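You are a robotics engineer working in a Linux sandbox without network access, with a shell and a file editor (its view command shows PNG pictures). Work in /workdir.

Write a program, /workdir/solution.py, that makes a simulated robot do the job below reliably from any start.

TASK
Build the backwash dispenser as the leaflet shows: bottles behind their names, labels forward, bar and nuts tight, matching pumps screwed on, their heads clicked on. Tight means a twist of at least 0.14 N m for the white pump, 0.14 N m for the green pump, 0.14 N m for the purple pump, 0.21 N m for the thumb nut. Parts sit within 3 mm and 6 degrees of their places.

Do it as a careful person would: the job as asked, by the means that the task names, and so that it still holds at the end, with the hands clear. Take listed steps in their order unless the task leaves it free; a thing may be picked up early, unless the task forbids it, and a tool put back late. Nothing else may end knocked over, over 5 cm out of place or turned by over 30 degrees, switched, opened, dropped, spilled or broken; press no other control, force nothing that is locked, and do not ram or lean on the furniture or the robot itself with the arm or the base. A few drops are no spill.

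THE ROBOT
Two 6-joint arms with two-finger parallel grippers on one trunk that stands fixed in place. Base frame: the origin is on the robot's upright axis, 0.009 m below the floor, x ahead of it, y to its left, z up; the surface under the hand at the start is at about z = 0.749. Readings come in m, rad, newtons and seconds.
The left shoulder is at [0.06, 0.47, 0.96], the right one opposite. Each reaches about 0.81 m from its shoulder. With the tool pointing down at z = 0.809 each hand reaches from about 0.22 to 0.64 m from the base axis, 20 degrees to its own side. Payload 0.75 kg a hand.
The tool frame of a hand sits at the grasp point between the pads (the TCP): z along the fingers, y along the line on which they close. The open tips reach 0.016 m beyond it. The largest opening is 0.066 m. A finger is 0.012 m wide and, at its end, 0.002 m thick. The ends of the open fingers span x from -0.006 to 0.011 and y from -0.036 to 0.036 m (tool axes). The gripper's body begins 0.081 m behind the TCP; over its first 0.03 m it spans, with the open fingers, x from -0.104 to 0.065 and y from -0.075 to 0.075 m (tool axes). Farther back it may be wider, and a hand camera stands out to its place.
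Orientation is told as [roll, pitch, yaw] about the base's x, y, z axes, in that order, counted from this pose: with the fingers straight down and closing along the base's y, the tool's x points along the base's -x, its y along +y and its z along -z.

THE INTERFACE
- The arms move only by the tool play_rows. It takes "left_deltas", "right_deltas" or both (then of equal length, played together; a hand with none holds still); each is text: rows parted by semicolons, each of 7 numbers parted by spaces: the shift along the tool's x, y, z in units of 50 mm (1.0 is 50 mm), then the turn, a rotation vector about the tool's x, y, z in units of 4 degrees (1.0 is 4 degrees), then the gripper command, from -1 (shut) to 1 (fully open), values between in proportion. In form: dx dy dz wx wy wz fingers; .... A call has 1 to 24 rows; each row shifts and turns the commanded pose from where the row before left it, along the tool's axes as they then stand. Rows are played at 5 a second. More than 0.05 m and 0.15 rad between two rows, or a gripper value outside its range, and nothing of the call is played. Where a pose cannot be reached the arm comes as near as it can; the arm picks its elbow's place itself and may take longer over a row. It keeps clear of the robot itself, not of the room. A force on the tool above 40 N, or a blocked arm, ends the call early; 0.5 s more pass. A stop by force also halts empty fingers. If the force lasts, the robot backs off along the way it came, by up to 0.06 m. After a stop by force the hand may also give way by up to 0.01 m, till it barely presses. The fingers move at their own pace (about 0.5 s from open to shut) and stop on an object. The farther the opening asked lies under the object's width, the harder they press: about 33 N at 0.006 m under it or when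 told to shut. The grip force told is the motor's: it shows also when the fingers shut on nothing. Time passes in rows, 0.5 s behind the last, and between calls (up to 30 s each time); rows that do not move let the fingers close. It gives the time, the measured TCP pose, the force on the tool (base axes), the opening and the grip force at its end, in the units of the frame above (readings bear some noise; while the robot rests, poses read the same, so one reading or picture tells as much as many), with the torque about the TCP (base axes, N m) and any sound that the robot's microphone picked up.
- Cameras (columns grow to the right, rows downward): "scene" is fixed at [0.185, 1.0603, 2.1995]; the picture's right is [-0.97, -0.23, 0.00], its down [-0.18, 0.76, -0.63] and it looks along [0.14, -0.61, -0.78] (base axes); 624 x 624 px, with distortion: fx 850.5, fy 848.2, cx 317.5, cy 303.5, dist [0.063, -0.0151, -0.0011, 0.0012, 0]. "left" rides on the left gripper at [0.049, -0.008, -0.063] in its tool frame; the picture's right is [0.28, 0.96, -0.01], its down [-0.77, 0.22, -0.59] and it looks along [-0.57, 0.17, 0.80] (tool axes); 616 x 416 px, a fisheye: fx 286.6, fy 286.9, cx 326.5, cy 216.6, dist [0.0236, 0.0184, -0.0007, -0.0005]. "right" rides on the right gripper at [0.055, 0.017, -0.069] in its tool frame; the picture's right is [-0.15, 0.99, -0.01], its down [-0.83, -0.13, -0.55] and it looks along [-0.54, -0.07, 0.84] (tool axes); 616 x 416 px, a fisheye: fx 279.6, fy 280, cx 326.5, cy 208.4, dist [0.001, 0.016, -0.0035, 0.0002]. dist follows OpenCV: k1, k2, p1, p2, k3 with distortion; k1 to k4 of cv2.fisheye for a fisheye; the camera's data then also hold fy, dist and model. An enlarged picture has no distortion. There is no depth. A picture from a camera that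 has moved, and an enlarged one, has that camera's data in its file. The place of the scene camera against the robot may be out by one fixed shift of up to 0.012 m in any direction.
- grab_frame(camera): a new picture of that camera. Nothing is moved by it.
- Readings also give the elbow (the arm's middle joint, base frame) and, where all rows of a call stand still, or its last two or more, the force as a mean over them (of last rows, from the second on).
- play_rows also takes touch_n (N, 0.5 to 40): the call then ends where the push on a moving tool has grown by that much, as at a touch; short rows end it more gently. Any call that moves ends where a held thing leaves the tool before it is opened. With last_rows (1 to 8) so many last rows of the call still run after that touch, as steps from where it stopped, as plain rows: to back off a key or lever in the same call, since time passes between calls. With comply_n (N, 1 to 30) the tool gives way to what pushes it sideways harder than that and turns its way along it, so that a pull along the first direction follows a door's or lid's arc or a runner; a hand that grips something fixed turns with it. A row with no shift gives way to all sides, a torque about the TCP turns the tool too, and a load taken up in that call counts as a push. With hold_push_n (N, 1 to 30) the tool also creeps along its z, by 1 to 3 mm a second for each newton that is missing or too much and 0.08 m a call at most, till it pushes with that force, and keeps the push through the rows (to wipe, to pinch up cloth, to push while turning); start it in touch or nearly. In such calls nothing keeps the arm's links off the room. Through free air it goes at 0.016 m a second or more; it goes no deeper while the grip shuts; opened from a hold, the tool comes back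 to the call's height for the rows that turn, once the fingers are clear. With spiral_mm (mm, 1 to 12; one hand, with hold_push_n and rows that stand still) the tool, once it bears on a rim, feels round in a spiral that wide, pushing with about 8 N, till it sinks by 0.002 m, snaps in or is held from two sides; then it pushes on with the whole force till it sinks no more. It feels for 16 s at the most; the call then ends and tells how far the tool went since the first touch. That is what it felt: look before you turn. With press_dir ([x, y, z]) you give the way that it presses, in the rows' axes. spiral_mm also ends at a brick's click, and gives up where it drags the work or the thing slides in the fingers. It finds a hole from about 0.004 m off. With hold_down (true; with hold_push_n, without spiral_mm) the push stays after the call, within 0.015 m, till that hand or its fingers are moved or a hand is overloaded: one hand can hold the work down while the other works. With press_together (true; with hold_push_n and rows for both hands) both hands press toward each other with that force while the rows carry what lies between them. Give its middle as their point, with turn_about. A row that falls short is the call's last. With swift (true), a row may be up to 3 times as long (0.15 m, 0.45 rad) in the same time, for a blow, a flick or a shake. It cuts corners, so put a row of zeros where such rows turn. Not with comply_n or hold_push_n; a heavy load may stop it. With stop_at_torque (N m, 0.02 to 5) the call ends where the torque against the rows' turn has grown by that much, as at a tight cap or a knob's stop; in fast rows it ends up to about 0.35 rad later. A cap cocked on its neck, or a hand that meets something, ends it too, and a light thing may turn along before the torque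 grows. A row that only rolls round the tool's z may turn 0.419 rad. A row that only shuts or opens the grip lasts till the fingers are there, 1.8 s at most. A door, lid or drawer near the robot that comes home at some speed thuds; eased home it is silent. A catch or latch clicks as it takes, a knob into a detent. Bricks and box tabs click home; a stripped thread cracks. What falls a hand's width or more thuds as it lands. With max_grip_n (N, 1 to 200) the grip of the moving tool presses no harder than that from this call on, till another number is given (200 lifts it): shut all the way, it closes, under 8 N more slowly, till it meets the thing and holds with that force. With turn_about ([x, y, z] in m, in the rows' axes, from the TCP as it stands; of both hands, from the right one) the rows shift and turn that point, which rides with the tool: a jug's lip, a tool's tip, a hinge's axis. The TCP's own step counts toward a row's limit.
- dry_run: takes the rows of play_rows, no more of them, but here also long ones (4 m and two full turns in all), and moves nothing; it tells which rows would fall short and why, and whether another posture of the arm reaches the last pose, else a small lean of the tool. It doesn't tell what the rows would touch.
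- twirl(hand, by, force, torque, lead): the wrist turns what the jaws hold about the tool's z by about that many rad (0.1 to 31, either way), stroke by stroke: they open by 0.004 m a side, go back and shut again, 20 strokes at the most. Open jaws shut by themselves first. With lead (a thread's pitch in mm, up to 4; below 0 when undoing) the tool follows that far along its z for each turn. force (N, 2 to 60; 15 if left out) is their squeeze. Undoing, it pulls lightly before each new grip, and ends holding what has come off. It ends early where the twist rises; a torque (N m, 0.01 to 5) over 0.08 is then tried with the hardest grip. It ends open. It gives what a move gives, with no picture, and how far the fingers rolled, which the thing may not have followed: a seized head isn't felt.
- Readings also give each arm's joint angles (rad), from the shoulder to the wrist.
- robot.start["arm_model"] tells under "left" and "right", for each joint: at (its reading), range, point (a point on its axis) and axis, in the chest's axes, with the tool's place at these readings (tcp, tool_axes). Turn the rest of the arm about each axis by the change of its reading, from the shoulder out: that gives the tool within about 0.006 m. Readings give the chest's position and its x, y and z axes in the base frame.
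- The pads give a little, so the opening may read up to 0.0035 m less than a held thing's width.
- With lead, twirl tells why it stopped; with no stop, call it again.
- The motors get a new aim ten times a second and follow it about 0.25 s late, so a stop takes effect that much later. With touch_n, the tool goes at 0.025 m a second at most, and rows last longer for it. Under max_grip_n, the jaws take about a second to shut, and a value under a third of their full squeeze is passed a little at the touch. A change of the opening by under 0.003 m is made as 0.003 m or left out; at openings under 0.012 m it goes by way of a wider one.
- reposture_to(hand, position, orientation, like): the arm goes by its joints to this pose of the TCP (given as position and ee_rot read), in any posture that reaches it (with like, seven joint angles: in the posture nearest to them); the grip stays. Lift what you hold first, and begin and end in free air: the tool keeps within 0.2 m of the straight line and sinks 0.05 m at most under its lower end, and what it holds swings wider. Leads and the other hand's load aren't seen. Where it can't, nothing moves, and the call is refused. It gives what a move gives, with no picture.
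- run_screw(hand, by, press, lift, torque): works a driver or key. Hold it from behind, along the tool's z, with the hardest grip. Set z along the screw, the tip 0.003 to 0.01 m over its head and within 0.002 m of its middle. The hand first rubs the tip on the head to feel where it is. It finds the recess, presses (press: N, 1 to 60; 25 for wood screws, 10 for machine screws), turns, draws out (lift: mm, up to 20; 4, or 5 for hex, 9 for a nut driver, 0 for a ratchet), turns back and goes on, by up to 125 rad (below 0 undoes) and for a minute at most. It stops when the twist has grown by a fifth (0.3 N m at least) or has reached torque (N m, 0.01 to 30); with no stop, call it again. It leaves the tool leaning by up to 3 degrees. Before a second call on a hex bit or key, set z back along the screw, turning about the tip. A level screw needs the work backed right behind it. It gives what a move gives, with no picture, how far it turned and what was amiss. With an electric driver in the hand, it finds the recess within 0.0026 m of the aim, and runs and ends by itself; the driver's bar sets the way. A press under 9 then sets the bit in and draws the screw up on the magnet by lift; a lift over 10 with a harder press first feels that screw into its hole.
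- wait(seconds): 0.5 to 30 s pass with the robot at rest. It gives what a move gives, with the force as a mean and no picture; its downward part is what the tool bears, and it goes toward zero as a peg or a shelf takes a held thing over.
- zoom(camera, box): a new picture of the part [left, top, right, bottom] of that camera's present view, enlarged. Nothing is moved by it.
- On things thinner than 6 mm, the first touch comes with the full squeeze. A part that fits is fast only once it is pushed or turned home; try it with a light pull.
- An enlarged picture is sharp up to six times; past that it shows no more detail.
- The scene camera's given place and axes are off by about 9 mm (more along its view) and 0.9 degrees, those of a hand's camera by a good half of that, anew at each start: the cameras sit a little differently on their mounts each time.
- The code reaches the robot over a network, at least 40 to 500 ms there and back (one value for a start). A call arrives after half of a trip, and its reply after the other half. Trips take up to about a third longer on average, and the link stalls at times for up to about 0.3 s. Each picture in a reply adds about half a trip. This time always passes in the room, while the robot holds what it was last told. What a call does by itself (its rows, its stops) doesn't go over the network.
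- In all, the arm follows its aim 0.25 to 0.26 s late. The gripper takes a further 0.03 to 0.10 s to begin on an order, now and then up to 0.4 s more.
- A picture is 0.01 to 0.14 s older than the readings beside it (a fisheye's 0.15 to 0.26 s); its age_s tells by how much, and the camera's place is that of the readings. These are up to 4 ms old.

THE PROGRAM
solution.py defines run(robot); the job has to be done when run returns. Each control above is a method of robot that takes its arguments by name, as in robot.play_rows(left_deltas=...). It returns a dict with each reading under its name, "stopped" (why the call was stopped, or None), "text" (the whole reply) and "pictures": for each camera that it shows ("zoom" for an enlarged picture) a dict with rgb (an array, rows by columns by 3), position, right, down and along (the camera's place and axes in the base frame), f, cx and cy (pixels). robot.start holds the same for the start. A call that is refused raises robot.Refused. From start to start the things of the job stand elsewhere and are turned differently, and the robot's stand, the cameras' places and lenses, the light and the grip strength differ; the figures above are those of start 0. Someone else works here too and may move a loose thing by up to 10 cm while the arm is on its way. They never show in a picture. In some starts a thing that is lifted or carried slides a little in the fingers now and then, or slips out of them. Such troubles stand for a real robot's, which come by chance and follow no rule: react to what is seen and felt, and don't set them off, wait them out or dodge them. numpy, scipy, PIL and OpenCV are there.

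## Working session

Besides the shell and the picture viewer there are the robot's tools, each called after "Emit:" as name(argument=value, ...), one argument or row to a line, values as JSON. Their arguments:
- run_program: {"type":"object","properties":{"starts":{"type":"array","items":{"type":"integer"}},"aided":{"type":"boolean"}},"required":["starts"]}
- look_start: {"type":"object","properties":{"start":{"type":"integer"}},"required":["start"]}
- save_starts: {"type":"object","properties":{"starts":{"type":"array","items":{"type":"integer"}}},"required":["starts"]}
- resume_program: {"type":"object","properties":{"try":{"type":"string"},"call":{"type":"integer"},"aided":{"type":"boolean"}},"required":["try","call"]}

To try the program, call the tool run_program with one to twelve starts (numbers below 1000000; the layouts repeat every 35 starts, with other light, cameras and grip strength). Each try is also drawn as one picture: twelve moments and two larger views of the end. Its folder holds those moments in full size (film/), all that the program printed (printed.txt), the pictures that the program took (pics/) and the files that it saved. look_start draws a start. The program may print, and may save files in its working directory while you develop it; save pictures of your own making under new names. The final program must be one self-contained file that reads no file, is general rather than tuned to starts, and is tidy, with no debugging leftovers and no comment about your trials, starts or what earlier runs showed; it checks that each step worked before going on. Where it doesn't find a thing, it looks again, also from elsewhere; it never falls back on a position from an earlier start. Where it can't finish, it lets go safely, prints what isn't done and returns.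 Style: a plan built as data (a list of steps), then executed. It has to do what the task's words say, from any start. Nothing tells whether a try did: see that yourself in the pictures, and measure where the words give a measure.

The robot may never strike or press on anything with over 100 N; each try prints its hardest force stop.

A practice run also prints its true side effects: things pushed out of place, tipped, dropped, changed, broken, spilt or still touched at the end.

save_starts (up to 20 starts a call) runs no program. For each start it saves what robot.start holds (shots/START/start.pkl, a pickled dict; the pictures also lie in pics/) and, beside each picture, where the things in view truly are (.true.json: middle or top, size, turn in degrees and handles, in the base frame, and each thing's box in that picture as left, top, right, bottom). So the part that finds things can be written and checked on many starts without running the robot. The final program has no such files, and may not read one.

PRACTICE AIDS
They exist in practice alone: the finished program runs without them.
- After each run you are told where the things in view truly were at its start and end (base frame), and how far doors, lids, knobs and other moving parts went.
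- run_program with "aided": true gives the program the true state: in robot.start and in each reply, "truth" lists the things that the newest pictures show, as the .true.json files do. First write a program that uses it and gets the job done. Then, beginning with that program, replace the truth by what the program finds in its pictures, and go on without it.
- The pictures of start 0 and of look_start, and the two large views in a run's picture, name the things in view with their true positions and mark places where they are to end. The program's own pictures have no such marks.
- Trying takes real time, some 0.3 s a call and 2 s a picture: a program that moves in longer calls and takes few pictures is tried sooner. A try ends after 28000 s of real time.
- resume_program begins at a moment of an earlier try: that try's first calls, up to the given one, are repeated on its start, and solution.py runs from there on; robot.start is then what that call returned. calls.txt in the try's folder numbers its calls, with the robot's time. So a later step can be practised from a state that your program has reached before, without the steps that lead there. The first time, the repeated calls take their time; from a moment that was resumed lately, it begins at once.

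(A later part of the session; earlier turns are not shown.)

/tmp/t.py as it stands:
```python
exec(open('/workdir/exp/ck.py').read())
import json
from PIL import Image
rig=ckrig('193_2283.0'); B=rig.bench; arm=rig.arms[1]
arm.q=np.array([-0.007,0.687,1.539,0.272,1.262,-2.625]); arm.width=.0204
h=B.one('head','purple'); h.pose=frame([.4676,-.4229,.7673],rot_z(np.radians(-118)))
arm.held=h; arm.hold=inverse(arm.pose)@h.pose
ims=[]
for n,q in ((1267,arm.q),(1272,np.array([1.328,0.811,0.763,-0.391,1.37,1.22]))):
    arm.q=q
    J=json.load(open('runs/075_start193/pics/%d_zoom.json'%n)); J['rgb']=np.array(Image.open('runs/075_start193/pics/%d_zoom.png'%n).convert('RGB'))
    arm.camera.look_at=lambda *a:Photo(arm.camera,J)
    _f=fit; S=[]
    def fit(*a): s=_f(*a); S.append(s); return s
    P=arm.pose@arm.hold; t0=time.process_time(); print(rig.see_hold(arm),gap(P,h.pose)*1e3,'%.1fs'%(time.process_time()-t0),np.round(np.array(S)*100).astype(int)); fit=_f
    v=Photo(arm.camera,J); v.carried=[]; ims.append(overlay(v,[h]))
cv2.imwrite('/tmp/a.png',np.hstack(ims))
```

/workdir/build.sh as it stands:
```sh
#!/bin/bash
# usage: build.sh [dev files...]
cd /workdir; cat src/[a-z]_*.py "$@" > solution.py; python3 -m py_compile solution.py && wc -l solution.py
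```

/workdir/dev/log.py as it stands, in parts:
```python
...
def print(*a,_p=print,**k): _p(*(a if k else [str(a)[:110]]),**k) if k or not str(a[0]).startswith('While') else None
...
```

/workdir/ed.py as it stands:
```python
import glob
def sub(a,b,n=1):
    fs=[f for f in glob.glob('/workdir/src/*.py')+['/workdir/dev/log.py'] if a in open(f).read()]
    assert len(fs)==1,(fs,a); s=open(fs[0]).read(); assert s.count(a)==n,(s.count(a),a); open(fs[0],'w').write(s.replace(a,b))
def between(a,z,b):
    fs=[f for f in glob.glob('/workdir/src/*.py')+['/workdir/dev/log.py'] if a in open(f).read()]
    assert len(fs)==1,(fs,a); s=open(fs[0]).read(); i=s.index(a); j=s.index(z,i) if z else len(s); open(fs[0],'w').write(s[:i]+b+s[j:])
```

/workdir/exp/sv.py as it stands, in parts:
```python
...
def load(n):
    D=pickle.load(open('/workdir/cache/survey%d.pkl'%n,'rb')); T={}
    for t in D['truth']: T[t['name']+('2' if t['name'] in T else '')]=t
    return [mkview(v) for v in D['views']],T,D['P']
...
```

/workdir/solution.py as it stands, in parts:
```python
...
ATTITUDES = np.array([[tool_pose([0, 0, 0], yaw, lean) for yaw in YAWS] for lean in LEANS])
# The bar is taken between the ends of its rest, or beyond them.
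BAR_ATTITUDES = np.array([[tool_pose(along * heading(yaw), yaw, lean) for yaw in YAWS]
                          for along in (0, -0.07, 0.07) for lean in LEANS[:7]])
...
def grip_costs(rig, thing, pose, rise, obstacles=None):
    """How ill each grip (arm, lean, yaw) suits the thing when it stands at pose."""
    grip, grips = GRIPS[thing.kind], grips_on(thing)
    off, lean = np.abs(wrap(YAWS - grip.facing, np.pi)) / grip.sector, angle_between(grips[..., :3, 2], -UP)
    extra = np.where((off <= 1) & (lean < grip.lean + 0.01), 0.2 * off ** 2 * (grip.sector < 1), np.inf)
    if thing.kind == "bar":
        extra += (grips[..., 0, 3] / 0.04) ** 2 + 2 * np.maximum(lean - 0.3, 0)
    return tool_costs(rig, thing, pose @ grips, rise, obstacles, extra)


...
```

View /tmp/a.png

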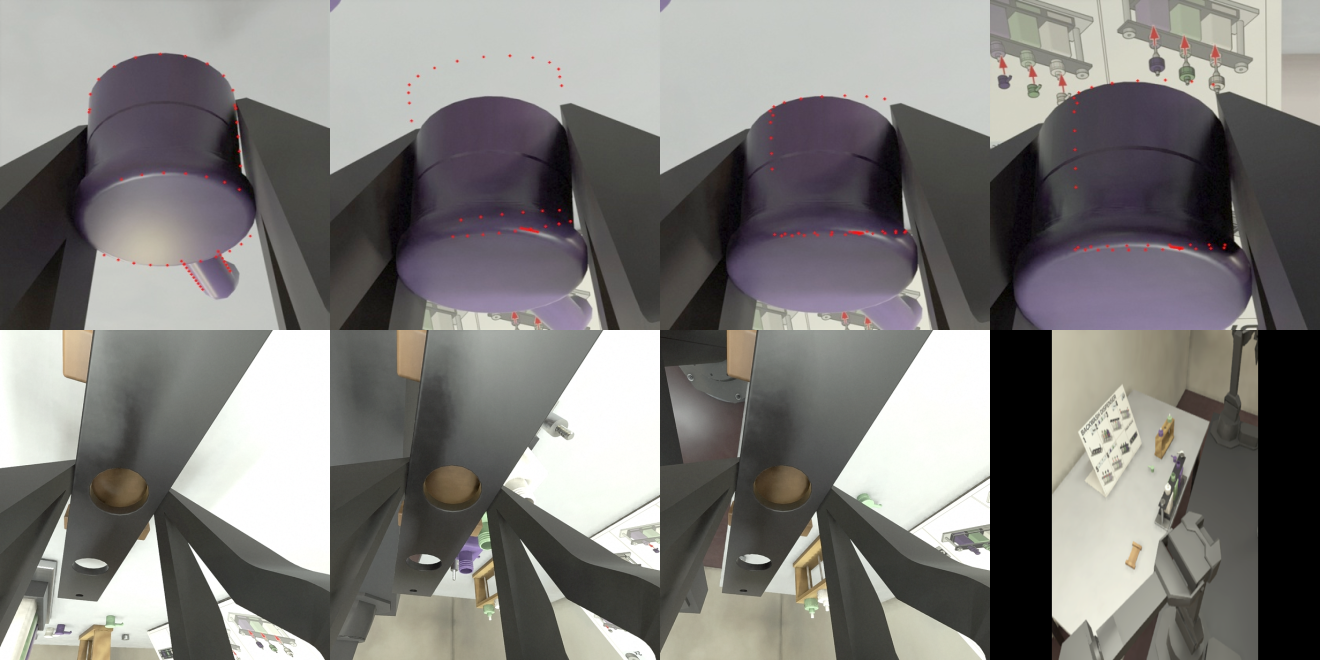

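```bash
cd /workdir && ls runs/075_start193/pics | grep -E '^1[0-9]{3}_.*png' | tr '\n' ' ' | tail -c 900; ls runs/075_start193/pics | wc -l;  ls runs/075_start199/pics | grep -E '^11[89][0-9]_.*png' | tr '\n' ' '
```

```text
ng 1339_zoom.png 1340_zoom.png 1344_zoom.png 1345_zoom.png 1362_zoom.png 1363_zoom.png 1372_zoom.png 1374_zoom.png 1376_zoom.png 1378_zoom.png 1380_zoom.png 1385_zoom.png 1387_zoom.png 1389_zoom.png 1391_zoom.png 1394_zoom.png 1395_zoom.png 1396_zoom.png 1397_zoom.png 1398_zoom.png 1399_zoom.png 1401_zoom.png 1403_zoom.png 1405_zoom.png 1407_zoom.png 1412_zoom.png 1414_zoom.png 1416_zoom.png 1418_zoom.png 1421_zoom.png 1422_zoom.png 1423_zoom.png 1424_zoom.png 1425_zoom.png 1426_zoom.png 1428_zoom.png 1430_zoom.png 1432_zoom.png 1434_zoom.png 1438_zoom.png 1440_zoom.png 1442_zoom.png 1444_zoom.png 1447_zoom.png 1448_zoom.png 1449_zoom.png 1450_zoom.png 1451_zoom.png 1452_zoom.png 1455_zoom.png 1457_zoom.png 1459_zoom.png 1461_zoom.png 1465_zoom.png 1467_zoom.png 1469_zoom.png 1471_zoom.png 1474_zoom.png 1475_zoom.png 1476_zoom.png 1477_zoom.png 1478_zoom.png 1479_zoom.png 1480_scene.png 488
1191_zoom.png 1192_zoom.png 
```

```bash
cd /workdir && ls runs/075_start193/pics | grep -E '^12[4-9][0-9]_.*png' | tr '\n' ' '; echo; sed -n 1265,1278p runs/075_start193/calls.txt | tr '\n' ';'
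```

```text
1245_zoom.png 1249_zoom.png 1250_zoom.png 1254_zoom.png 1255_zoom.png 1275_zoom.png 1276_zoom.png 1279_zoom.png 1280_zoom.png 
1265 2317.7 s play_rows;1266 2319.5 s play_rows;1267 2320.0 s zoom;1268 2323.1 s play_rows;1269 2328.9 s play_rows;1270 2331.3 s play_rows;1271 2331.8 s zoom;1272 2332.8 s zoom;1273 2335.6 s play_rows;1274 2337.6 s play_rows;1275 2339.1 s play_rows;1276 2339.6 s zoom;1277 2340.6 s zoom;1278 2342.7 s play_rows;
```

```bash
cd /workdir && sed -i 's/(1267,arm.q),(1272,/(1245,arm.q),(1250,/' /tmp/t.py && python3 /tmp/t.py
```

```text
False [0. 0. 0. 0. 0. 0.] 0.0s [0 0 0 0 0 0 0 0 0 0 0 0 0 0 0 0 0 0 0 0 0 0 0 0 0 0 0 0 0 0 0 0 0 0 0 0 0 0 0 0 0 0 0 0 0 0 0 0 0 0 0 0 0 0 0 0 0 0 0 0 0 0 0 0 0 0 0 0 0 0 0 0 0 0 0 0 0 0 0 0 0 0 0 0 0 0 0 0 0 0]
False [0. 0. 0. 0. 0. 0.] 0.0s [0 0 0 0 0 0 0 0 0 0 0 0 0 0 0 0 0 0 0 0 0 0 0 0 0 0 0 0 0 0 0 0 0 0 0 0 0 0 0 0 0 0 0 0 0 0 0 0 0 0 0 0 0 0 0 0 0 0 0 0 0 0 0 0 0 0 0 0 0 0 0 0 0 0 0 0 0 0 0 0 0 0 0 0 0 0 0 0 0 0]
```

View /tmp/a.png

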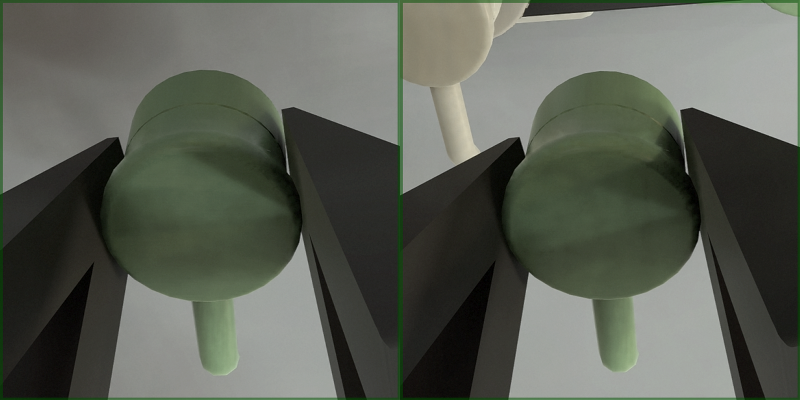

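```bash
cd /workdir && python3 - <<'E'
import json,glob
for f in sorted(glob.glob('runs/075_start193/pics/13[0-5]?_zoom.json')):
    J=json.load(open(f)); print(f[-14:-10],J['position'],J['f'],end=' | ')
E
```

```text
1309 [0.2685, -0.0217, 1.0032] 947.6 | 1311 [0.3249, -0.072, 0.9974] 795.2 | 1314 [0.2678, -0.0238, 0.992] 1655.2 | 1315 [0.2678, -0.0238, 0.992] 929.1 | 1321 [0.5216, -0.4756, 0.8304] 868.8 | 1335 [0.5229, -0.4762, 0.8282] 1203.1 | 1339 [0.2013, 0.0899, 0.9802] 1005.7 | 1340 [0.2013, 0.0899, 0.9802] 1192.7 | 1344 [0.1985, 0.0331, 0.9245] 1142.3 | 1345 [0.1985, 0.0331, 0.9245] 1471.5 | 
```

```bash
cd /workdir && sed -i 's/(1245,arm.q),(1250,/(1335,arm.q),(1340,/' /tmp/t.py && python3 /tmp/t.py
```

```text
True [  0.    0.1  -0.  -29.7 -39.9  -3.8] 0.2s [83 76 27 29 83 29 50 47 59 80 83 76 45 19]
True [ -1.5  -0.4   7.6   6.8   9.6 -20.6] 1.9s [26 26 25 29 63 64 47 31 19 22 27 32 43 45 26 26 25 29 63 64 47 31 19 22 27 32 43 45 55 41 22 28 35 22 28 30 31 21 26 15 28 19 15 15 54 63 37 24 42 67 62 30]
```

View /tmp/a.png

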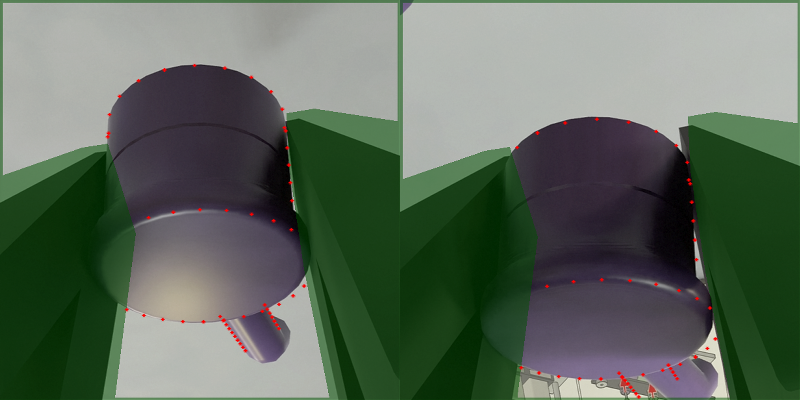

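```bash
cd /workdir && python3 exp/bar.py '05[0-9]' '06[0-8]' 075 | grep off | awk '{k=($0 ~ /off[5-8][0-9]/)?"off":"mid"; n[k]++; if($0~/JOG/)j[k]++; if($0~/EXC/)e[k]++; c=gsub(/ h/," h"); t[k]+=c} END{for(k in n) print k,n[k],"jog",j[k],"exc",e[k],"lowerings",t[k]}'; python3 exp/bar.py '06[0-8]' 075 | grep off | cut -c1-110; W=170 N=12 ./lg 075 196 1 700 'bar'
```

```text
off 47 jog 3 exc 11 lowerings 69
mid 71 jog 5 exc 15 lowerings 80
061_154 |l 0.0 0.26->0.54 off4 h6.4 OK OK
061_157 |l 0.3 0.39->0.59 off0 h-0.5 OK OK
061_158 |l 0.0 0.34->0.57 off67 h4.0 OK OK
061_162 |l 0.4 0.37->0.62 EXC |l 0.3 0.38->0.62 off3 h0.1 OK OK
066_154 |l 0.0 0.26->0.52 off1 h8.3 NO JOG NO OK OK
067_166 |l 0.0 0.36->0.58 off66 h4.6 OK OK
067_167 |l 0.2 0.48->0.58 off1 h4.6 OK OK
067_168 |l 0.2 0.46->0.57 off2 h-0.4 OK OK
067_169 |l 0.2 0.36->0.55 off1 h0.4 OK OK
067_170 |l 0.3 0.34->0.57 off1 h0.4 OK OK
067_171 |l 0.0 0.38->0.53 off2 h6.2 OK OK
067_172 |l 0.2 0.41->0.61 off67 h3.6 OK OK
067_173 |l 0.1 0.42->0.57 off3 h5.1 OK OK
067_174 |l 0.3 0.37->0.56 off0 h0.4 OK OK
067_175 |l 0.0 0.42->0.57 off66 h6.4 OK OK
067_176 |l 0.2 0.51->0.58 off1 h19.2 f12 OK NO EXC NO |r 0.2 0.52->0.52 off1 h5.8 OK OK
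067_177 |l 0.2 0.39->0.61 off69 h7.5 OK OK
075_190 |l 0.2 0.36->0.58 off0 h-0.5 OK OK
075_191 |l 0.1 0.34->0.61 off67 h4.3 OK OK
075_192 |l 0.3 0.44->0.59 off3 EXC |l 0.3 0.45->0.59 off3 h0.4 OK OK
075_193 |l 0.0 0.34->0.55 off5 h4.4 OK OK
075_194 |l 0.1 0.34->0.56 off1 h4.7 OK OK
075_195 |l 0.0 0.41->0.57 off66 h3.9 OK OK
075_196 |l 0.1 0.38->0.57 off3 h38.2 h38.3 h37.9 h38.4 h38.1 h38.7 h38.6 h38.4 EXC |l 0.0 0.38->0.57 off66 h3.
075_197 |l 0.4 0.35->0.63 off1 h0.4 OK OK
075_198 |l 0.1 0.35->0.56 off1 h4.7 OK OK
075_199 |l 0.1 0.29->0.59 off68 h9.2 OK OK
075_200 |l 0.5 0.43->0.65 off2 h0.7 OK OK
075_201 |l 0.0 0.36->0.58 off66 h6.4 OK OK
66 found bar [385.1 271.7 751.3] y87.2 t0.0 s0.999
473 STEP 7 lay the locking bar on cpu43
473 pick bar left lean 0.1 cost 2.9 r 0.38->0.57 to [293.1 -47.2 841.5] y86.9 t0.0
482 fit#50 bar 0.88 [0.5 -0.3 -2. 0. 0. 4.1] [385.6 271.4 749.6] y87.4 t0.0 T[383 273 752] y87 t0
498 MOVED bar rest [-1. 1. 30.] yaw -2.0 tilt 0 since 482
498 fit#51 bar 0.92 [0.1 0.1 1.3 -0.2 3.5 -2.2] [386.6 272.4 781.3] y87.3 t0.1 T[384 274 782] y87 t0
502 MOVED bar rest [-167. -206. 130.] yaw 0.0 tilt 0 since 498
503 fit#53 bar 0.85 [-0.1 -0.1 0. -0.7 1. -0.9] [220.2 66.1 910.7] y87.3 t0.1 T[217 68 912] y87 t0
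510 MOVED bar rest [74. -111. -15.] yaw 0.0 tilt 0 since 503
511 fit#56 bar 0.89 [0.1 -0. 0.1 0.9 3. 1.1] [293.8 -44.8 895.] y86.8 t0.5 T[291 -43 897] y87 t0
515 MOVED bar rest [0. -2. -15.] yaw -1.0 tilt 1 since 511
515 fit#57 bar 0.90 [-0. 0.2 -0.1 -0.3 0.2 -0.1] [293.5 -46.3 880.2] y86.4 t0.1 T[291 -45 882] y86 t1
```

```bash
cd /workdir && cat > /tmp/e.py <<'E'
from ed import *
sub('''        extra += (grips[..., 0, 3] / 0.04) ** 2 + 2 * np.maximum(lean - 0.3, 0)
''','''        extra += 2 * (np.abs(grips[..., 0, 3]) < 0.04) + 2 * np.maximum(lean - 0.3, 0)
''')
sub('''# The bar is taken between the ends of its rest, or beyond them.
''','''# The bar is best taken beyond the ends of its rest. Between them, the fingers may catch the rest too.
''')
E
PYTHONPATH=. python3 /tmp/e.py; ./build.sh; python3 exp/undef.py | grep UNDEF; python3 exp/lint.py; awk 'length>120' solution.py; ./build.sh dev/log.py
```

```text
2773 solution.py
unused local swing {'turn'}
unknown set()
2970 solution.py
```

Emit:
run_program(
  starts=[202,203,204,205,206,207,208,209,210,211,212,213],
  aided=true,
)

```text
start 202: the program ran to its end; ended at 2901 s after 1734 calls; force stops 0; side effects: none; picture: runs/076_start202/film.png
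truly, at the start (base frame, m): dispenser base middle [0.519, 0.025, 0.796], turned 166.0 degrees; white shampoo bottle middle [0.656, 0.496, 0.794], turned -108.0 degrees; green conditioner bottle middle [0.601, 0.375, 0.794], turned -45.0 degrees; purple toner bottle middle [0.642, 0.275, 0.794], turned 84.0 degrees; locking bar middle [0.511, 0.319, 0.748], turned -82.0 degrees; white pump middle [0.591, -0.297, 0.811], turned 54.0 degrees; white pump head middle [0.498, -0.291, 0.743], turned -11.0 degrees; green pump middle [0.566, -0.357, 0.811], turned 110.0 degrees; green pump head middle [0.314, -0.34, 0.743], turned -149.0 degrees; purple pump middle [0.616, -0.236, 0.811], turned 29.0 degrees; purple pump head middle [0.464, -0.225, 0.743], turned 34.0 degrees; thumb nut middle [0.42, -0.134, 0.739], turned -106.0 degrees; thumb nut middle [0.335, -0.172, 0.739], turned -106.0 degrees; bar rest middle [0.508, 0.321, 0.738], turned -100.0 degrees; pump stand middle [0.591, -0.297, 0.785], turned -112.0 degrees
truly, at the end (base frame, m): dispenser base middle [0.333, -0.036, 0.796], turned -96.0 degrees; white shampoo bottle middle [0.341, 0.043, 0.807], turned -96.0 degrees; green conditioner bottle middle [0.334, -0.035, 0.807], turned -97.0 degrees; purple toner bottle middle [0.325, -0.114, 0.807], turned -96.0 degrees; locking bar middle [0.333, -0.036, 0.843], turned 84.0 degrees; white pump middle [0.341, 0.043, 0.829], turned 48.0 degrees; white pump head middle [0.33, 0.044, 0.893], turned -97.0 degrees; green pump middle [0.334, -0.035, 0.829], turned 96.0 degrees; green pump head middle [0.322, -0.034, 0.893], turned -97.0 degrees; purple pump middle [0.325, -0.114, 0.829], turned -16.0 degrees; purple pump head middle [0.313, -0.113, 0.893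], turned -96.0 degrees; thumb nut middle [0.349, 0.109, 0.854], turned -118.0 degrees; thumb nut middle [0.317, -0.18, 0.854], turned 69.0 degrees

start 203: the program ran to its end; ended at 2100 s after 1408 calls; force stops 0; side effects: none; picture: runs/076_start203/film.png
truly, at the start (base frame, m): dispenser base middle [0.468, -0.074, 0.806], turned -3.0 degrees; white shampoo bottle middle [0.52, 0.372, 0.805], turned -75.0 degrees; green conditioner bottle middle [0.572, 0.254, 0.805], turned 68.0 degrees; purple toner bottle middle [0.612, 0.122, 0.805], turned -116.0 degrees; locking bar middle [0.403, 0.145, 0.764], turned 77.0 degrees; white pump middle [0.587, -0.328, 0.821], turned 23.0 degrees; white pump head middle [0.444, -0.193, 0.76], turned -76.0 degrees; green pump middle [0.578, -0.386, 0.821], turned 158.0 degrees; green pump head middle [0.433, -0.408, 0.76], turned -94.0 degrees; purple pump middle [0.596, -0.271, 0.821], turned 60.0 degrees; purple pump head middle [0.319, -0.38, 0.76], turned -101.0 degrees; thumb nut middle [0.494, -0.246, 0.756], turned -70.0 degrees; thumb nut middle [0.293, -0.258, 0.756], turned -95.0 degrees; bar rest middle [0.4, 0.147, 0.755], turned -105.0 degrees
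truly, at the end (base frame, m): dispenser base middle [0.361, -0.028, 0.806], turned -49.0 degrees; white shampoo bottle middle [0.316, 0.026, 0.816], turned -50.0 degrees; green conditioner bottle middle [0.361, -0.027, 0.816], turned -49.0 degrees; purple toner bottle middle [0.407, -0.081, 0.816], turned -49.0 degrees; locking bar middle [0.362, -0.028, 0.849], turned 131.0 degrees; white pump middle [0.316, 0.026, 0.836], turned 128.0 degrees; white pump head middle [0.308, 0.019, 0.894], turned -50.0 degrees; green pump middle [0.361, -0.027, 0.836], turned -98.0 degrees; green pump head middle [0.353, -0.033, 0.893], turned -50.0 degrees; purple pump middle [0.407, -0.081, 0.836], turned 144.0 degrees; purple pump head middle [0.399, -0.087, 0.893], turned -50.0 degrees; thumb nut middle [0.277, 0.07, 0.858], turned 155.0 degrees; thumb nut middle [0.445, -0.126, 0.858], turned 11.0 degrees

start 204: the program ran to its end; ended at 2313 s after 1449 calls; force stops 0; side effects: none; picture: runs/076_start204/film.png
truly, at the start (base frame, m): dispenser base middle [0.551, -0.061, 0.8], turned 96.0 degrees; white shampoo bottle middle [0.542, 0.258, 0.798], turned -90.0 degrees; green conditioner bottle middle [0.54, 0.388, 0.798], turned 83.0 degrees; purple toner bottle middle [0.449, 0.231, 0.798], turned -137.0 degrees; locking bar middle [0.358, 0.262, 0.751], turned 86.0 degrees; white pump middle [0.603, -0.397, 0.816], turned 44.0 degrees; white pump head middle [0.407, -0.293, 0.747], turned -58.0 degrees; green pump middle [0.581, -0.459, 0.816], turned 161.0 degrees; green pump head middle [0.359, -0.39, 0.747], turned -61.0 degrees; purple pump middle [0.624, -0.334, 0.816], turned -61.0 degrees; purple pump head middle [0.431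, -0.426, 0.747], turned -71.0 degrees; thumb nut middle [0.302, -0.115, 0.743], turned -120.0 degrees; thumb nut middle [0.361, -0.241, 0.743], turned -82.0 degrees; bar rest middle [0.353, 0.262, 0.742], turned -107.0 degrees
truly, at the end (base frame, m): dispenser base middle [0.363, 0.014, 0.8], turned 118.0 degrees; white shampoo bottle middle [0.4, -0.056, 0.811], turned 118.0 degrees; green conditioner bottle middle [0.363, 0.013, 0.811], turned 118.0 degrees; purple toner bottle middle [0.326, 0.083, 0.811], turned 118.0 degrees; locking bar middle [0.363, 0.013, 0.848], turned -62.0 degrees; white pump middle [0.4, -0.056, 0.834], turned 22.0 degrees; white pump head middle [0.41, -0.051, 0.898], turned 118.0 degrees; green pump middle [0.363, 0.013, 0.834], turned 157.0 degrees; green pump head middle [0.373, 0.018, 0.898], turned 118.0 degrees; purple pump middle [0.326, 0.083, 0.834], turned -62.0 degrees; purple pump head middle [0.336, 0.089, 0.899], turned 118.0 degrees; thumb nut middle [0.431, -0.116, 0.859], turned 149.0 degrees; thumb nut middle [0.295, 0.143, 0.859], turned 115.0 degrees

start 205: the program ran to its end; ended at 2273 s after 1577 calls; force stops 0; side effects: none; picture: runs/076_start205/film.png
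truly, at the start (base frame, m): dispenser base middle [0.575, 0.02, 0.808], turned -87.0 degrees; white shampoo bottle middle [0.515, 0.406, 0.807], turned -56.0 degrees; green conditioner bottle middle [0.657, 0.264, 0.807], turned -159.0 degrees; purple toner bottle middle [0.531, 0.279, 0.807], turned -71.0 degrees; locking bar middle [0.42, 0.25, 0.761], turned -91.0 degrees; white pump middle [0.559, -0.214, 0.824], turned -3.0 degrees; white pump head middle [0.412, -0.126, 0.756], turned 20.0 degrees; green pump middle [0.554, -0.343, 0.824], turned 100.0 degrees; green pump head middle [0.355, -0.266, 0.756], turned -135.0 degrees; purple pump middle [0.556, -0.279, 0.824], turned 67.0 degrees; purple pump head middle [0.433, -0.081, 0.756], turned -84.0 degrees; thumb nut middle [0.364, -0.368, 0.753], turned -105.0 degrees; thumb nut middle [0.406, -0.218, 0.753], turned -60.0 degrees; pump stand middle [0.556, -0.279, 0.798], turned -93.0 degrees; bar rest middle [0.417, 0.255, 0.752], turned -91.0 degrees
truly, at the end (base frame, m): dispenser base middle [0.336, -0.015, 0.808], turned -87.0 degrees; white shampoo bottle middle [0.332, 0.063, 0.819], turned -87.0 degrees; green conditioner bottle middle [0.336, -0.016, 0.819], turned -87.0 degrees; purple toner bottle middle [0.341, -0.093, 0.819], turned -87.0 degrees; locking bar middle [0.336, -0.016, 0.856], turned 93.0 degrees; white pump middle [0.332, 0.063, 0.842], turned -45.0 degrees; white pump head middle [0.321, 0.062, 0.906], turned -88.0 degrees; green pump middle [0.336, -0.016, 0.842], turned 70.0 degrees; green pump head middle [0.325, -0.016, 0.906], turned -86.0 degrees; purple pump middle [0.341, -0.093, 0.842], turned 35.0 degrees; purple pump head middle [0.33, -0.094, 0.906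], turned -86.0 degrees; thumb nut middle [0.328, 0.129, 0.867], turned -83.0 degrees; thumb nut middle [0.344, -0.159, 0.867], turned 112.0 degrees

start 206: the program ran to its end; ended at 2275 s after 1603 calls; force stops 0; side effects: none; picture: runs/076_start206/film.png
truly, at the start (base frame, m): dispenser base middle [0.519, 0.004, 0.813], turned -177.0 degrees; white shampoo bottle middle [0.614, 0.421, 0.811], turned -67.0 degrees; green conditioner bottle middle [0.602, 0.317, 0.811], turned 170.0 degrees; purple toner bottle middle [0.524, 0.39, 0.811], turned -71.0 degrees; locking bar middle [0.43, 0.353, 0.763], turned 124.0 degrees; white pump middle [0.659, -0.281, 0.829], turned -113.0 degrees; white pump head middle [0.447, -0.127, 0.759], turned 111.0 degrees; green pump middle [0.638, -0.344, 0.829], turned 132.0 degrees; green pump head middle [0.539, -0.196, 0.759], turned -72.0 degrees; purple pump middle [0.68, -0.219, 0.829], turned -131.0 degrees; purple pump head middle [0.511, -0.262, 0.759], turned -85.0 degrees; thumb nut middle [0.482, -0.374, 0.756], turned 9.0 degrees; thumb nut middle [0.433, -0.237, 0.756], turned -92.0 degrees; bar rest middle [0.432, 0.357, 0.754], turned -74.0 degrees
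truly, at the end (base frame, m): dispenser base middle [0.36, 0.005, 0.813], turned 96.0 degrees; white shampoo bottle middle [0.369, -0.074, 0.824], turned 96.0 degrees; green conditioner bottle middle [0.36, 0.005, 0.824], turned 97.0 degrees; purple toner bottle middle [0.352, 0.084, 0.824], turned 96.0 degrees; locking bar middle [0.36, 0.005, 0.861], turned 96.0 degrees; white pump middle [0.369, -0.074, 0.847], turned 52.0 degrees; white pump head middle [0.38, -0.073, 0.912], turned 95.0 degrees; green pump middle [0.36, 0.005, 0.846], turned -85.0 degrees; green pump head middle [0.371, 0.007, 0.911], turned 97.0 degrees; purple pump middle [0.352, 0.084, 0.847], turned 8.0 degrees; purple pump head middle [0.363, 0.086, 0.912], turned 98.0 degrees; thumb nut middle [0.344, 0.151, 0.872], turned 105.0 degrees; thumb nut middle [0.376, -0.14, 0.872], turned 66.0 degrees

start 207: the program ran to its end; ended at 2751 s after 1711 calls; force stops 0; side effects: none; picture: runs/076_start207/film.png
truly, at the start (base frame, m): dispenser base middle [0.485, -0.047, 0.804], turned 20.0 degrees; white shampoo bottle middle [0.583, 0.234, 0.803], turned -88.0 degrees; green conditioner bottle middle [0.601, 0.318, 0.803], turned -125.0 degrees; purple toner bottle middle [0.605, 0.432, 0.803], turned -119.0 degrees; locking bar middle [0.424, 0.261, 0.755], turned 81.0 degrees; white pump middle [0.631, -0.335, 0.82], turned -125.0 degrees; white pump head middle [0.513, -0.243, 0.751], turned -13.0 degrees; green pump middle [0.65, -0.399, 0.82], turned -1.0 degrees; green pump head middle [0.45, -0.417, 0.751], turned -56.0 degrees; purple pump middle [0.613, -0.272, 0.82], turned -75.0 degrees; purple pump head middle [0.359, -0.335, 0.751],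 turned 154.0 degrees; thumb nut middle [0.338, -0.269, 0.747], turned -39.0 degrees; thumb nut middle [0.323, -0.208, 0.747], turned -104.0 degrees; bar rest middle [0.426, 0.256, 0.746], turned -111.0 degrees; pump stand middle [0.631, -0.335, 0.793], turned -74.0 degrees
truly, at the end (base frame, m): dispenser base middle [0.331, -0.07, 0.804], turned 95.0 degrees; white shampoo bottle middle [0.338, -0.15, 0.816], turned 95.0 degrees; green conditioner bottle middle [0.331, -0.07, 0.816], turned 95.0 degrees; purple toner bottle middle [0.324, 0.009, 0.816], turned 95.0 degrees; locking bar middle [0.33, -0.071, 0.853], turned 95.0 degrees; white pump middle [0.338, -0.15, 0.838], turned -144.0 degrees; white pump head middle [0.35, -0.149, 0.904], turned 94.0 degrees; green pump middle [0.331, -0.07, 0.838], turned -24.0 degrees; green pump head middle [0.342, -0.069, 0.904], turned 95.0 degrees; purple pump middle [0.324, 0.009, 0.838], turned -108.0 degrees; purple pump head middle [0.335, 0.011, 0.904], turned 96.0 degrees; thumb nut middle [0.344, -0.217, 0.864], turned -60.0 degrees; thumb nut middle [0.317, 0.077, 0.864], turned 92.0 degrees

start 208: the program ran to its end; ended at 2061 s after 1379 calls; force stops 0; side effects: none; picture: runs/076_start208/film.png
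truly, at the start (base frame, m): dispenser base middle [0.473, 0.011, 0.808], turned 177.0 degrees; white shampoo bottle middle [0.526, 0.185, 0.806], turned -42.0 degrees; green conditioner bottle middle [0.636, 0.39, 0.806], turned 170.0 degrees; purple toner bottle middle [0.619, 0.266, 0.806], turned 86.0 degrees; locking bar middle [0.429, 0.264, 0.764], turned 78.0 degrees; white pump middle [0.472, -0.323, 0.822], turned 173.0 degrees; white pump head middle [0.312, -0.266, 0.76], turned 65.0 degrees; green pump middle [0.513, -0.366, 0.822], turned 70.0 degrees; green pump head middle [0.398, -0.227, 0.76], turned 94.0 degrees; purple pump middle [0.555, -0.409, 0.822], turned -65.0 degrees; purple pump head middle [0.262, -0.389, 0.76], turned -80.0 degrees; thumb nut middle [0.354, -0.139, 0.756], turned -65.0 degrees; thumb nut middle [0.447, -0.198, 0.756], turned -59.0 degrees; pump stand middle [0.513, -0.366, 0.798], turned -46.0 degrees; bar rest middle [0.425, 0.261, 0.755], turned -112.0 degrees
truly, at the end (base frame, m): dispenser base middle [0.312, -0.044, 0.808], turned -100.0 degrees; white shampoo bottle middle [0.324, 0.028, 0.818], turned -100.0 degrees; green conditioner bottle middle [0.311, -0.044, 0.818], turned -100.0 degrees; purple toner bottle middle [0.301, -0.115, 0.818], turned -100.0 degrees; locking bar middle [0.311, -0.044, 0.851], turned 80.0 degrees; white pump middle [0.324, 0.028, 0.838], turned -154.0 degrees; white pump head middle [0.313, 0.03, 0.897], turned -99.0 degrees; green pump middle [0.311, -0.044, 0.838], turned 112.0 degrees; green pump head middle [0.301, -0.043, 0.897], turned -100.0 degrees; purple pump middle [0.301, -0.115, 0.838], turned 33.0 degrees; purple pump head middle [0.29, -0.113, 0.897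], turned -99.0 degrees; thumb nut middle [0.334, 0.087, 0.861], turned -57.0 degrees; thumb nut middle [0.29, -0.175, 0.861], turned -132.0 degrees

start 209: the program ran to its end; ended at 2119 s after 1422 calls; force stops 0; side effects: none; picture: runs/076_start209/film.png
truly, at the start (base frame, m): dispenser base middle [0.493, -0.002, 0.792], turned -96.0 degrees; white shampoo bottle middle [0.562, 0.223, 0.791], turned 65.0 degrees; green conditioner bottle middle [0.596, 0.327, 0.791], turned 103.0 degrees; purple toner bottle middle [0.552, 0.423, 0.791], turned -69.0 degrees; locking bar middle [0.419, 0.19, 0.747], turned 84.0 degrees; white pump middle [0.556, -0.296, 0.807], turned -177.0 degrees; white pump head middle [0.449, -0.28, 0.743], turned -85.0 degrees; green pump middle [0.612, -0.406, 0.807], turned 6.0 degrees; green pump head middle [0.449, -0.223, 0.743], turned -101.0 degrees; purple pump middle [0.584, -0.351, 0.807], turned 17.0 degrees; purple pump head middle [0.332, -0.348, 0.743], turned -159.0 degrees; thumb nut middle [0.346, -0.158, 0.74], turned -63.0 degrees; thumb nut middle [0.285, -0.287, 0.74], turned -104.0 degrees; bar rest middle [0.417, 0.188, 0.738], turned -103.0 degrees; pump stand middle [0.584, -0.351, 0.782], turned -63.0 degrees
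truly, at the end (base frame, m): dispenser base middle [0.318, -0.037, 0.792], turned -96.0 degrees; white shampoo bottle middle [0.327, 0.036, 0.803], turned -96.0 degrees; green conditioner bottle middle [0.318, -0.036, 0.803], turned -97.0 degrees; purple toner bottle middle [0.311, -0.11, 0.803], turned -96.0 degrees; locking bar middle [0.319, -0.038, 0.837], turned 84.0 degrees; white pump middle [0.327, 0.036, 0.824], turned -123.0 degrees; white pump head middle [0.316, 0.037, 0.884], turned -96.0 degrees; green pump middle [0.318, -0.036, 0.824], turned 74.0 degrees; green pump head middle [0.307, -0.035, 0.884], turned -96.0 degrees; purple pump middle [0.311, -0.11, 0.824], turned 68.0 degrees; purple pump head middle [0.3, -0.109, 0.884], turned -96.0 degrees; thumb nut middle [0.303, -0.173, 0.847], turned -90.0 degrees; thumb nut middle [0.333, 0.099, 0.847], turned 136.0 degrees

start 210: the program ran to its end; ended at 2257 s after 1722 calls; force stops 0; side effects: none; picture: runs/076_start210/film.png
truly, at the start (base frame, m): dispenser base middle [0.518, 0.0, 0.806], turned 124.0 degrees; white shampoo bottle middle [0.553, 0.294, 0.804], turned -109.0 degrees; green conditioner bottle middle [0.549, 0.153, 0.804], turned -88.0 degrees; purple toner bottle middle [0.638, 0.326, 0.804], turned -117.0 degrees; locking bar middle [0.46, 0.327, 0.765], turned 54.0 degrees; white pump middle [0.511, -0.311, 0.82], turned -93.0 degrees; white pump head middle [0.353, -0.396, 0.759], turned 76.0 degrees; green pump middle [0.494, -0.256, 0.82], turned -64.0 degrees; green pump head middle [0.293, -0.324, 0.759], turned -60.0 degrees; purple pump middle [0.529, -0.367, 0.82], turned -136.0 degrees; purple pump head middle [0.4, -0.267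, 0.759], turned 116.0 degrees; thumb nut middle [0.314, -0.141, 0.756], turned -51.0 degrees; thumb nut middle [0.299, -0.248, 0.756], turned 93.0 degrees; pump stand middle [0.511, -0.311, 0.796], turned -73.0 degrees; bar rest middle [0.459, 0.333, 0.756], turned -104.0 degrees
truly, at the end (base frame, m): dispenser base middle [0.377, -0.027, 0.806], turned 122.0 degrees; white shampoo bottle middle [0.414, -0.085, 0.816], turned 122.0 degrees; green conditioner bottle middle [0.377, -0.026, 0.816], turned 122.0 degrees; purple toner bottle middle [0.34, 0.032, 0.816], turned 122.0 degrees; locking bar middle [0.376, -0.027, 0.848], turned -58.0 degrees; white pump middle [0.414, -0.085, 0.836], turned 38.0 degrees; white pump head middle [0.423, -0.08, 0.893], turned 122.0 degrees; green pump middle [0.377, -0.026, 0.836], turned 62.0 degrees; green pump head middle [0.385, -0.02, 0.893], turned 124.0 degrees; purple pump middle [0.34, 0.032, 0.836], turned -21.0 degrees; purple pump head middle [0.348, 0.038, 0.893], turned 123.0 degrees; thumb nut middle [0.446, -0.136, 0.858], turned -97.0 degrees; thumb nut middle [0.308, 0.083, 0.858], turned -132.0 degrees

start 211: the program ran to its end; ended at 2073 s after 1440 calls; force stops 0; side effects: none; picture: runs/076_start211/film.png
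truly, at the start (base frame, m): dispenser base middle [0.495, -0.051, 0.798], turned 15.0 degrees; white shampoo bottle middle [0.656, 0.163, 0.797], turned -56.0 degrees; green conditioner bottle middle [0.557, 0.375, 0.797], turned -100.0 degrees; purple toner bottle middle [0.511, 0.252, 0.797], turned -167.0 degrees; locking bar middle [0.427, 0.215, 0.752], turned 90.0 degrees; white pump middle [0.582, -0.284, 0.813], turned -144.0 degrees; white pump head middle [0.446, -0.264, 0.748], turned -98.0 degrees; green pump middle [0.542, -0.237, 0.813], turned -65.0 degrees; green pump head middle [0.385, -0.514, 0.748], turned -93.0 degrees; purple pump middle [0.622, -0.332, 0.813], turned 78.0 degrees; purple pump head middle [0.412, -0.315, 0.748], turned -125.0 degrees; thumb nut middle [0.32, -0.282, 0.745], turned 22.0 degrees; thumb nut middle [0.362, -0.393, 0.745], turned -84.0 degrees; bar rest middle [0.424, 0.215, 0.743], turned -90.0 degrees; pump stand middle [0.582, -0.284, 0.788], turned -50.0 degrees
truly, at the end (base frame, m): dispenser base middle [0.343, -0.026, 0.798], turned 83.0 degrees; white shampoo bottle middle [0.336, -0.1, 0.809], turned 83.0 degrees; green conditioner bottle middle [0.343, -0.025, 0.809], turned 83.0 degrees; purple toner bottle middle [0.352, 0.048, 0.809], turned 83.0 degrees; locking bar middle [0.344, -0.025, 0.844], turned -97.0 degrees; white pump middle [0.336, -0.1, 0.83], turned 168.0 degrees; white pump head middle [0.346, -0.101, 0.892], turned 84.0 degrees; green pump middle [0.343, -0.025, 0.83], turned -108.0 degrees; green pump head middle [0.354, -0.027, 0.891], turned 82.0 degrees; purple pump middle [0.352, 0.048, 0.83], turned 58.0 degrees; purple pump head middle [0.363, 0.047, 0.892], turned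 83.0 degrees; thumb nut middle [0.328, -0.163, 0.854], turned -147.0 degrees; thumb nut middle [0.359, 0.112, 0.854], turned 15.0 degrees

start 212: the program ran to its end; ended at 2065 s after 1378 calls; force stops 0; side effects: none; picture: runs/076_start212/film.png
truly, at the start (base frame, m): dispenser base middle [0.565, -0.034, 0.808], turned -97.0 degrees; white shampoo bottle middle [0.489, 0.324, 0.807], turned -153.0 degrees; green conditioner bottle middle [0.631, 0.4, 0.807], turned -58.0 degrees; purple toner bottle middle [0.594, 0.206, 0.807], turned -94.0 degrees; locking bar middle [0.387, 0.265, 0.763], turned -84.0 degrees; white pump middle [0.594, -0.43, 0.823], turned -61.0 degrees; white pump head middle [0.408, -0.378, 0.759], turned -49.0 degrees; green pump middle [0.666, -0.332, 0.823], turned 122.0 degrees; green pump head middle [0.585, -0.254, 0.759], turned 73.0 degrees; purple pump middle [0.63, -0.381, 0.823], turned 79.0 degrees; purple pump head middle [0.408, -0.465, 0.759], turned 84.0 degrees; thumb nut middle [0.482, -0.217, 0.756], turned -89.0 degrees; thumb nut middle [0.376, -0.226, 0.756], turned -72.0 degrees; bar rest middle [0.382, 0.262, 0.755], turned -95.0 degrees; pump stand middle [0.63, -0.381, 0.798], turned -126.0 degrees
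truly, at the end (base frame, m): dispenser base middle [0.368, -0.026, 0.808], turned -91.0 degrees; white shampoo bottle middle [0.369, 0.047, 0.819], turned -91.0 degrees; green conditioner bottle middle [0.368, -0.026, 0.819], turned -91.0 degrees; purple toner bottle middle [0.367, -0.099, 0.819], turned -91.0 degrees; locking bar middle [0.367, -0.027, 0.853], turned -91.0 degrees; white pump middle [0.369, 0.047, 0.84], turned -76.0 degrees; white pump head middle [0.359, 0.047, 0.9], turned -90.0 degrees; green pump middle [0.368, -0.026, 0.84], turned 152.0 degrees; green pump head middle [0.357, -0.025, 0.899], turned -92.0 degrees; purple pump middle [0.367, -0.099, 0.84], turned 108.0 degrees; purple pump head middle [0.356, -0.099, 0.899], turned -92.0 degrees; thumb nut middle [0.365, -0.162, 0.863], turned -45.0 degrees; thumb nut middle [0.37, 0.109, 0.863], turned 177.0 degrees

start 213: the program ran to its end; ended at 1589 s after 1296 calls; force stops 0; side effects: none; picture: runs/076_start213/film.png
truly, at the start (base frame, m): dispenser base middle [0.492, 0.024, 0.808], turned 6.0 degrees; white shampoo bottle middle [0.642, 0.239, 0.806], turned -98.0 degrees; green conditioner bottle middle [0.664, 0.37, 0.806], turned 119.0 degrees; purple toner bottle middle [0.549, 0.152, 0.806], turned 18.0 degrees; locking bar middle [0.384, 0.246, 0.764], turned 97.0 degrees; white pump middle [0.633, -0.259, 0.822], turned 146.0 degrees; white pump head middle [0.467, -0.205, 0.758], turned -73.0 degrees; green pump middle [0.564, -0.359, 0.822], turned -103.0 degrees; green pump head middle [0.497, -0.418, 0.758], turned -112.0 degrees; purple pump middle [0.599, -0.309, 0.822], turned 91.0 degrees; purple pump head middle [0.336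, -0.148, 0.758], turned -62.0 degrees; thumb nut middle [0.332, -0.235, 0.755], turned -53.0 degrees; thumb nut middle [0.341, -0.327, 0.755], turned -143.0 degrees; bar rest middle [0.387, 0.246, 0.754], turned -89.0 degrees; pump stand middle [0.599, -0.309, 0.797], turned -125.0 degrees
truly, at the end (base frame, m): dispenser base middle [0.339, -0.017, 0.808], turned 94.0 degrees; white shampoo bottle middle [0.346, -0.09, 0.818], turned 94.0 degrees; green conditioner bottle middle [0.339, -0.018, 0.818], turned 95.0 degrees; purple toner bottle middle [0.444, 0.039, 0.774], turned 78.0 degrees; locking bar middle [0.268, 0.147, 0.749], turned 149.0 degrees; white pump middle [0.633, -0.259, 0.822], turned 146.0 degrees; white pump head middle [0.467, -0.205, 0.758], turned -73.0 degrees; green pump middle [0.564, -0.359, 0.822], turned -103.0 degrees; green pump head middle [0.497, -0.418, 0.758], turned -112.0 degrees; purple pump middle [0.599, -0.309, 0.822], turned 91.0 degrees; purple pump head middle [0.497, -0.261, 0.758], turned 15.0 degrees; thumb nut middle [0.444, -0.25, 0.755], turned -37.0 degrees; thumb nut middle [0.341, -0.327, 0.755], turned -143.0 degrees
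('Stopped: too many tries went wrong. Not done: lay the locking bar on; screw thumb nut 1 tight; screw thumb n
```

```bash
cd /workdir; python3 sumlog.py 076 | cut -c1-200 | head -70; python3 exp/bar.py 076
```

```text
== 202 1734/2900  18 point the purple spout forward cpu11 J12 ok
    72 MOVED nut [ 371. -127. 739.] 0
    72 EXC the nut is not where it was
    570 !! (left hand): the held thing left the tool
    571 EXC the bar slipped out of the fingers
    788 EXC the bar doesn't sit right
== 203 1408/2100  18 point the purple spout forward cpu81 J12 ok
== 204 1449/2313  18 point the purple spout forward cpu79 J12 ok
== 205 1577/2273  18 point the purple spout forward cpu91 J12 ok
== 206 1603/2275  18 point the purple spout forward cpu92 J12 ok
== 207 1711/2750  18 point the purple spout forward cpu14 J12 ok
    444 !! (left hand): the held thing left the tool
    445 EXC the green bottle slipped out of the fingers
    971 EXC the nut doesn't lie in the fingers as it should
    973 !! (right hand): the held thing left the tool
    974 EXC in recover the nut slipped out of the fingers
== 208 1379/2060  18 point the purple spout forward cpu81 J12 ok
== 209 1422/2119  18 point the purple spout forward cpu82 J12 ok
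== 210 1722/2257  18 point the purple spout forward cpu81 J12 BAD 1 ['head [ 75.4 -10.5   2. ] y1 t2']
    493 EXC the bar doesn't sit right
    566 MOVED white shampoo bottle [6. 4. 3.] yaw 1.0 tilt 8 since 539
    599 MOVED white shampoo bottle [-4. -3. -2.] yaw 0.0 tilt 2 since 577
    1268 EXC the purple pump won't go in
== 211 1440/2073  18 point the purple spout forward cpu72 J12 BAD 2 ['bottle [-74.3  -2.1   0. ] y0 t0', 'pump [-74.3  -2.1   0.8] y85 t0']
== 212 1378/2064  18 point the purple spout forward cpu74 J12 ok
== 213 1296/1589  7 lay the locking bar on cpu90 J12 BAD 10 ['bar [170.8  60.2 -28. ] y55 t30']
    601 MOVED locking bar [ 60. -42. 0.] yaw 1.0 tilt 0 since 597
    826,1276 EXC the bar won't go in
    1047 EXC the bar doesn't sit right
    1071 MOVED purple toner bottle [ 0. -2. 7.] yaw 0.0 tilt 2 since 1056
    1073 MOVED purple toner bottle [110. -15. -51.] yaw -16.0 tilt 90 since 1071
    1278,1280,1282,1284,1286 EXC in recover the place is out of reach
    1289 !! heard: thud
076_202 |l 0.1 0.48->0.58 off68 EXC |l 0.1 0.48->0.58 off67 h9.2 NO JOG NO NO JOG NO NO JOG NO NO EXC NO |r 0.1 0.51->0.51 off65 h8.6 OK OK
076_203 |l 0.1 0.51->0.58 off67 h0.1 OK OK
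076_204 |l 0.0 0.33->0.55 off67 h0.3 OK OK
076_205 |l 0.1 0.34->0.56 off69 h0.0 OK OK
076_206 |l 0.0 0.38->0.55 off65 h4.4 OK OK
076_207 |l 0.2 0.41->0.60 off69 h6.0 OK OK
076_208 |l 0.1 0.42->0.57 off68 h4.8 OK OK
076_209 |l 0.1 0.42->0.57 off67 h0.3 OK OK
076_210 |l 0.1 0.42->0.59 off67 h12.3 NO JOG NO NO JOG NO NO JOG NO NO EXC NO |l 0.3 0.58->0.59 off69 h7.7 NO JOG NO NO JOG NO OK OK
076_211 |l 0.1 0.42->0.57 off68 h0.5 OK OK
076_212 |l 0.1 0.49->0.59 off67 h0.2 OK OK
076_213 |l 0.0 0.44->0.56 off66 h27.3 h25.4 h27.3 h27.0 h26.2 h26.7 h29.8 h27.9 EXC |l 0.0 0.44->0.56 off75 h10.3 NO JOG NO NO JOG NO NO JOG NO NO EXC NO |r 0
```

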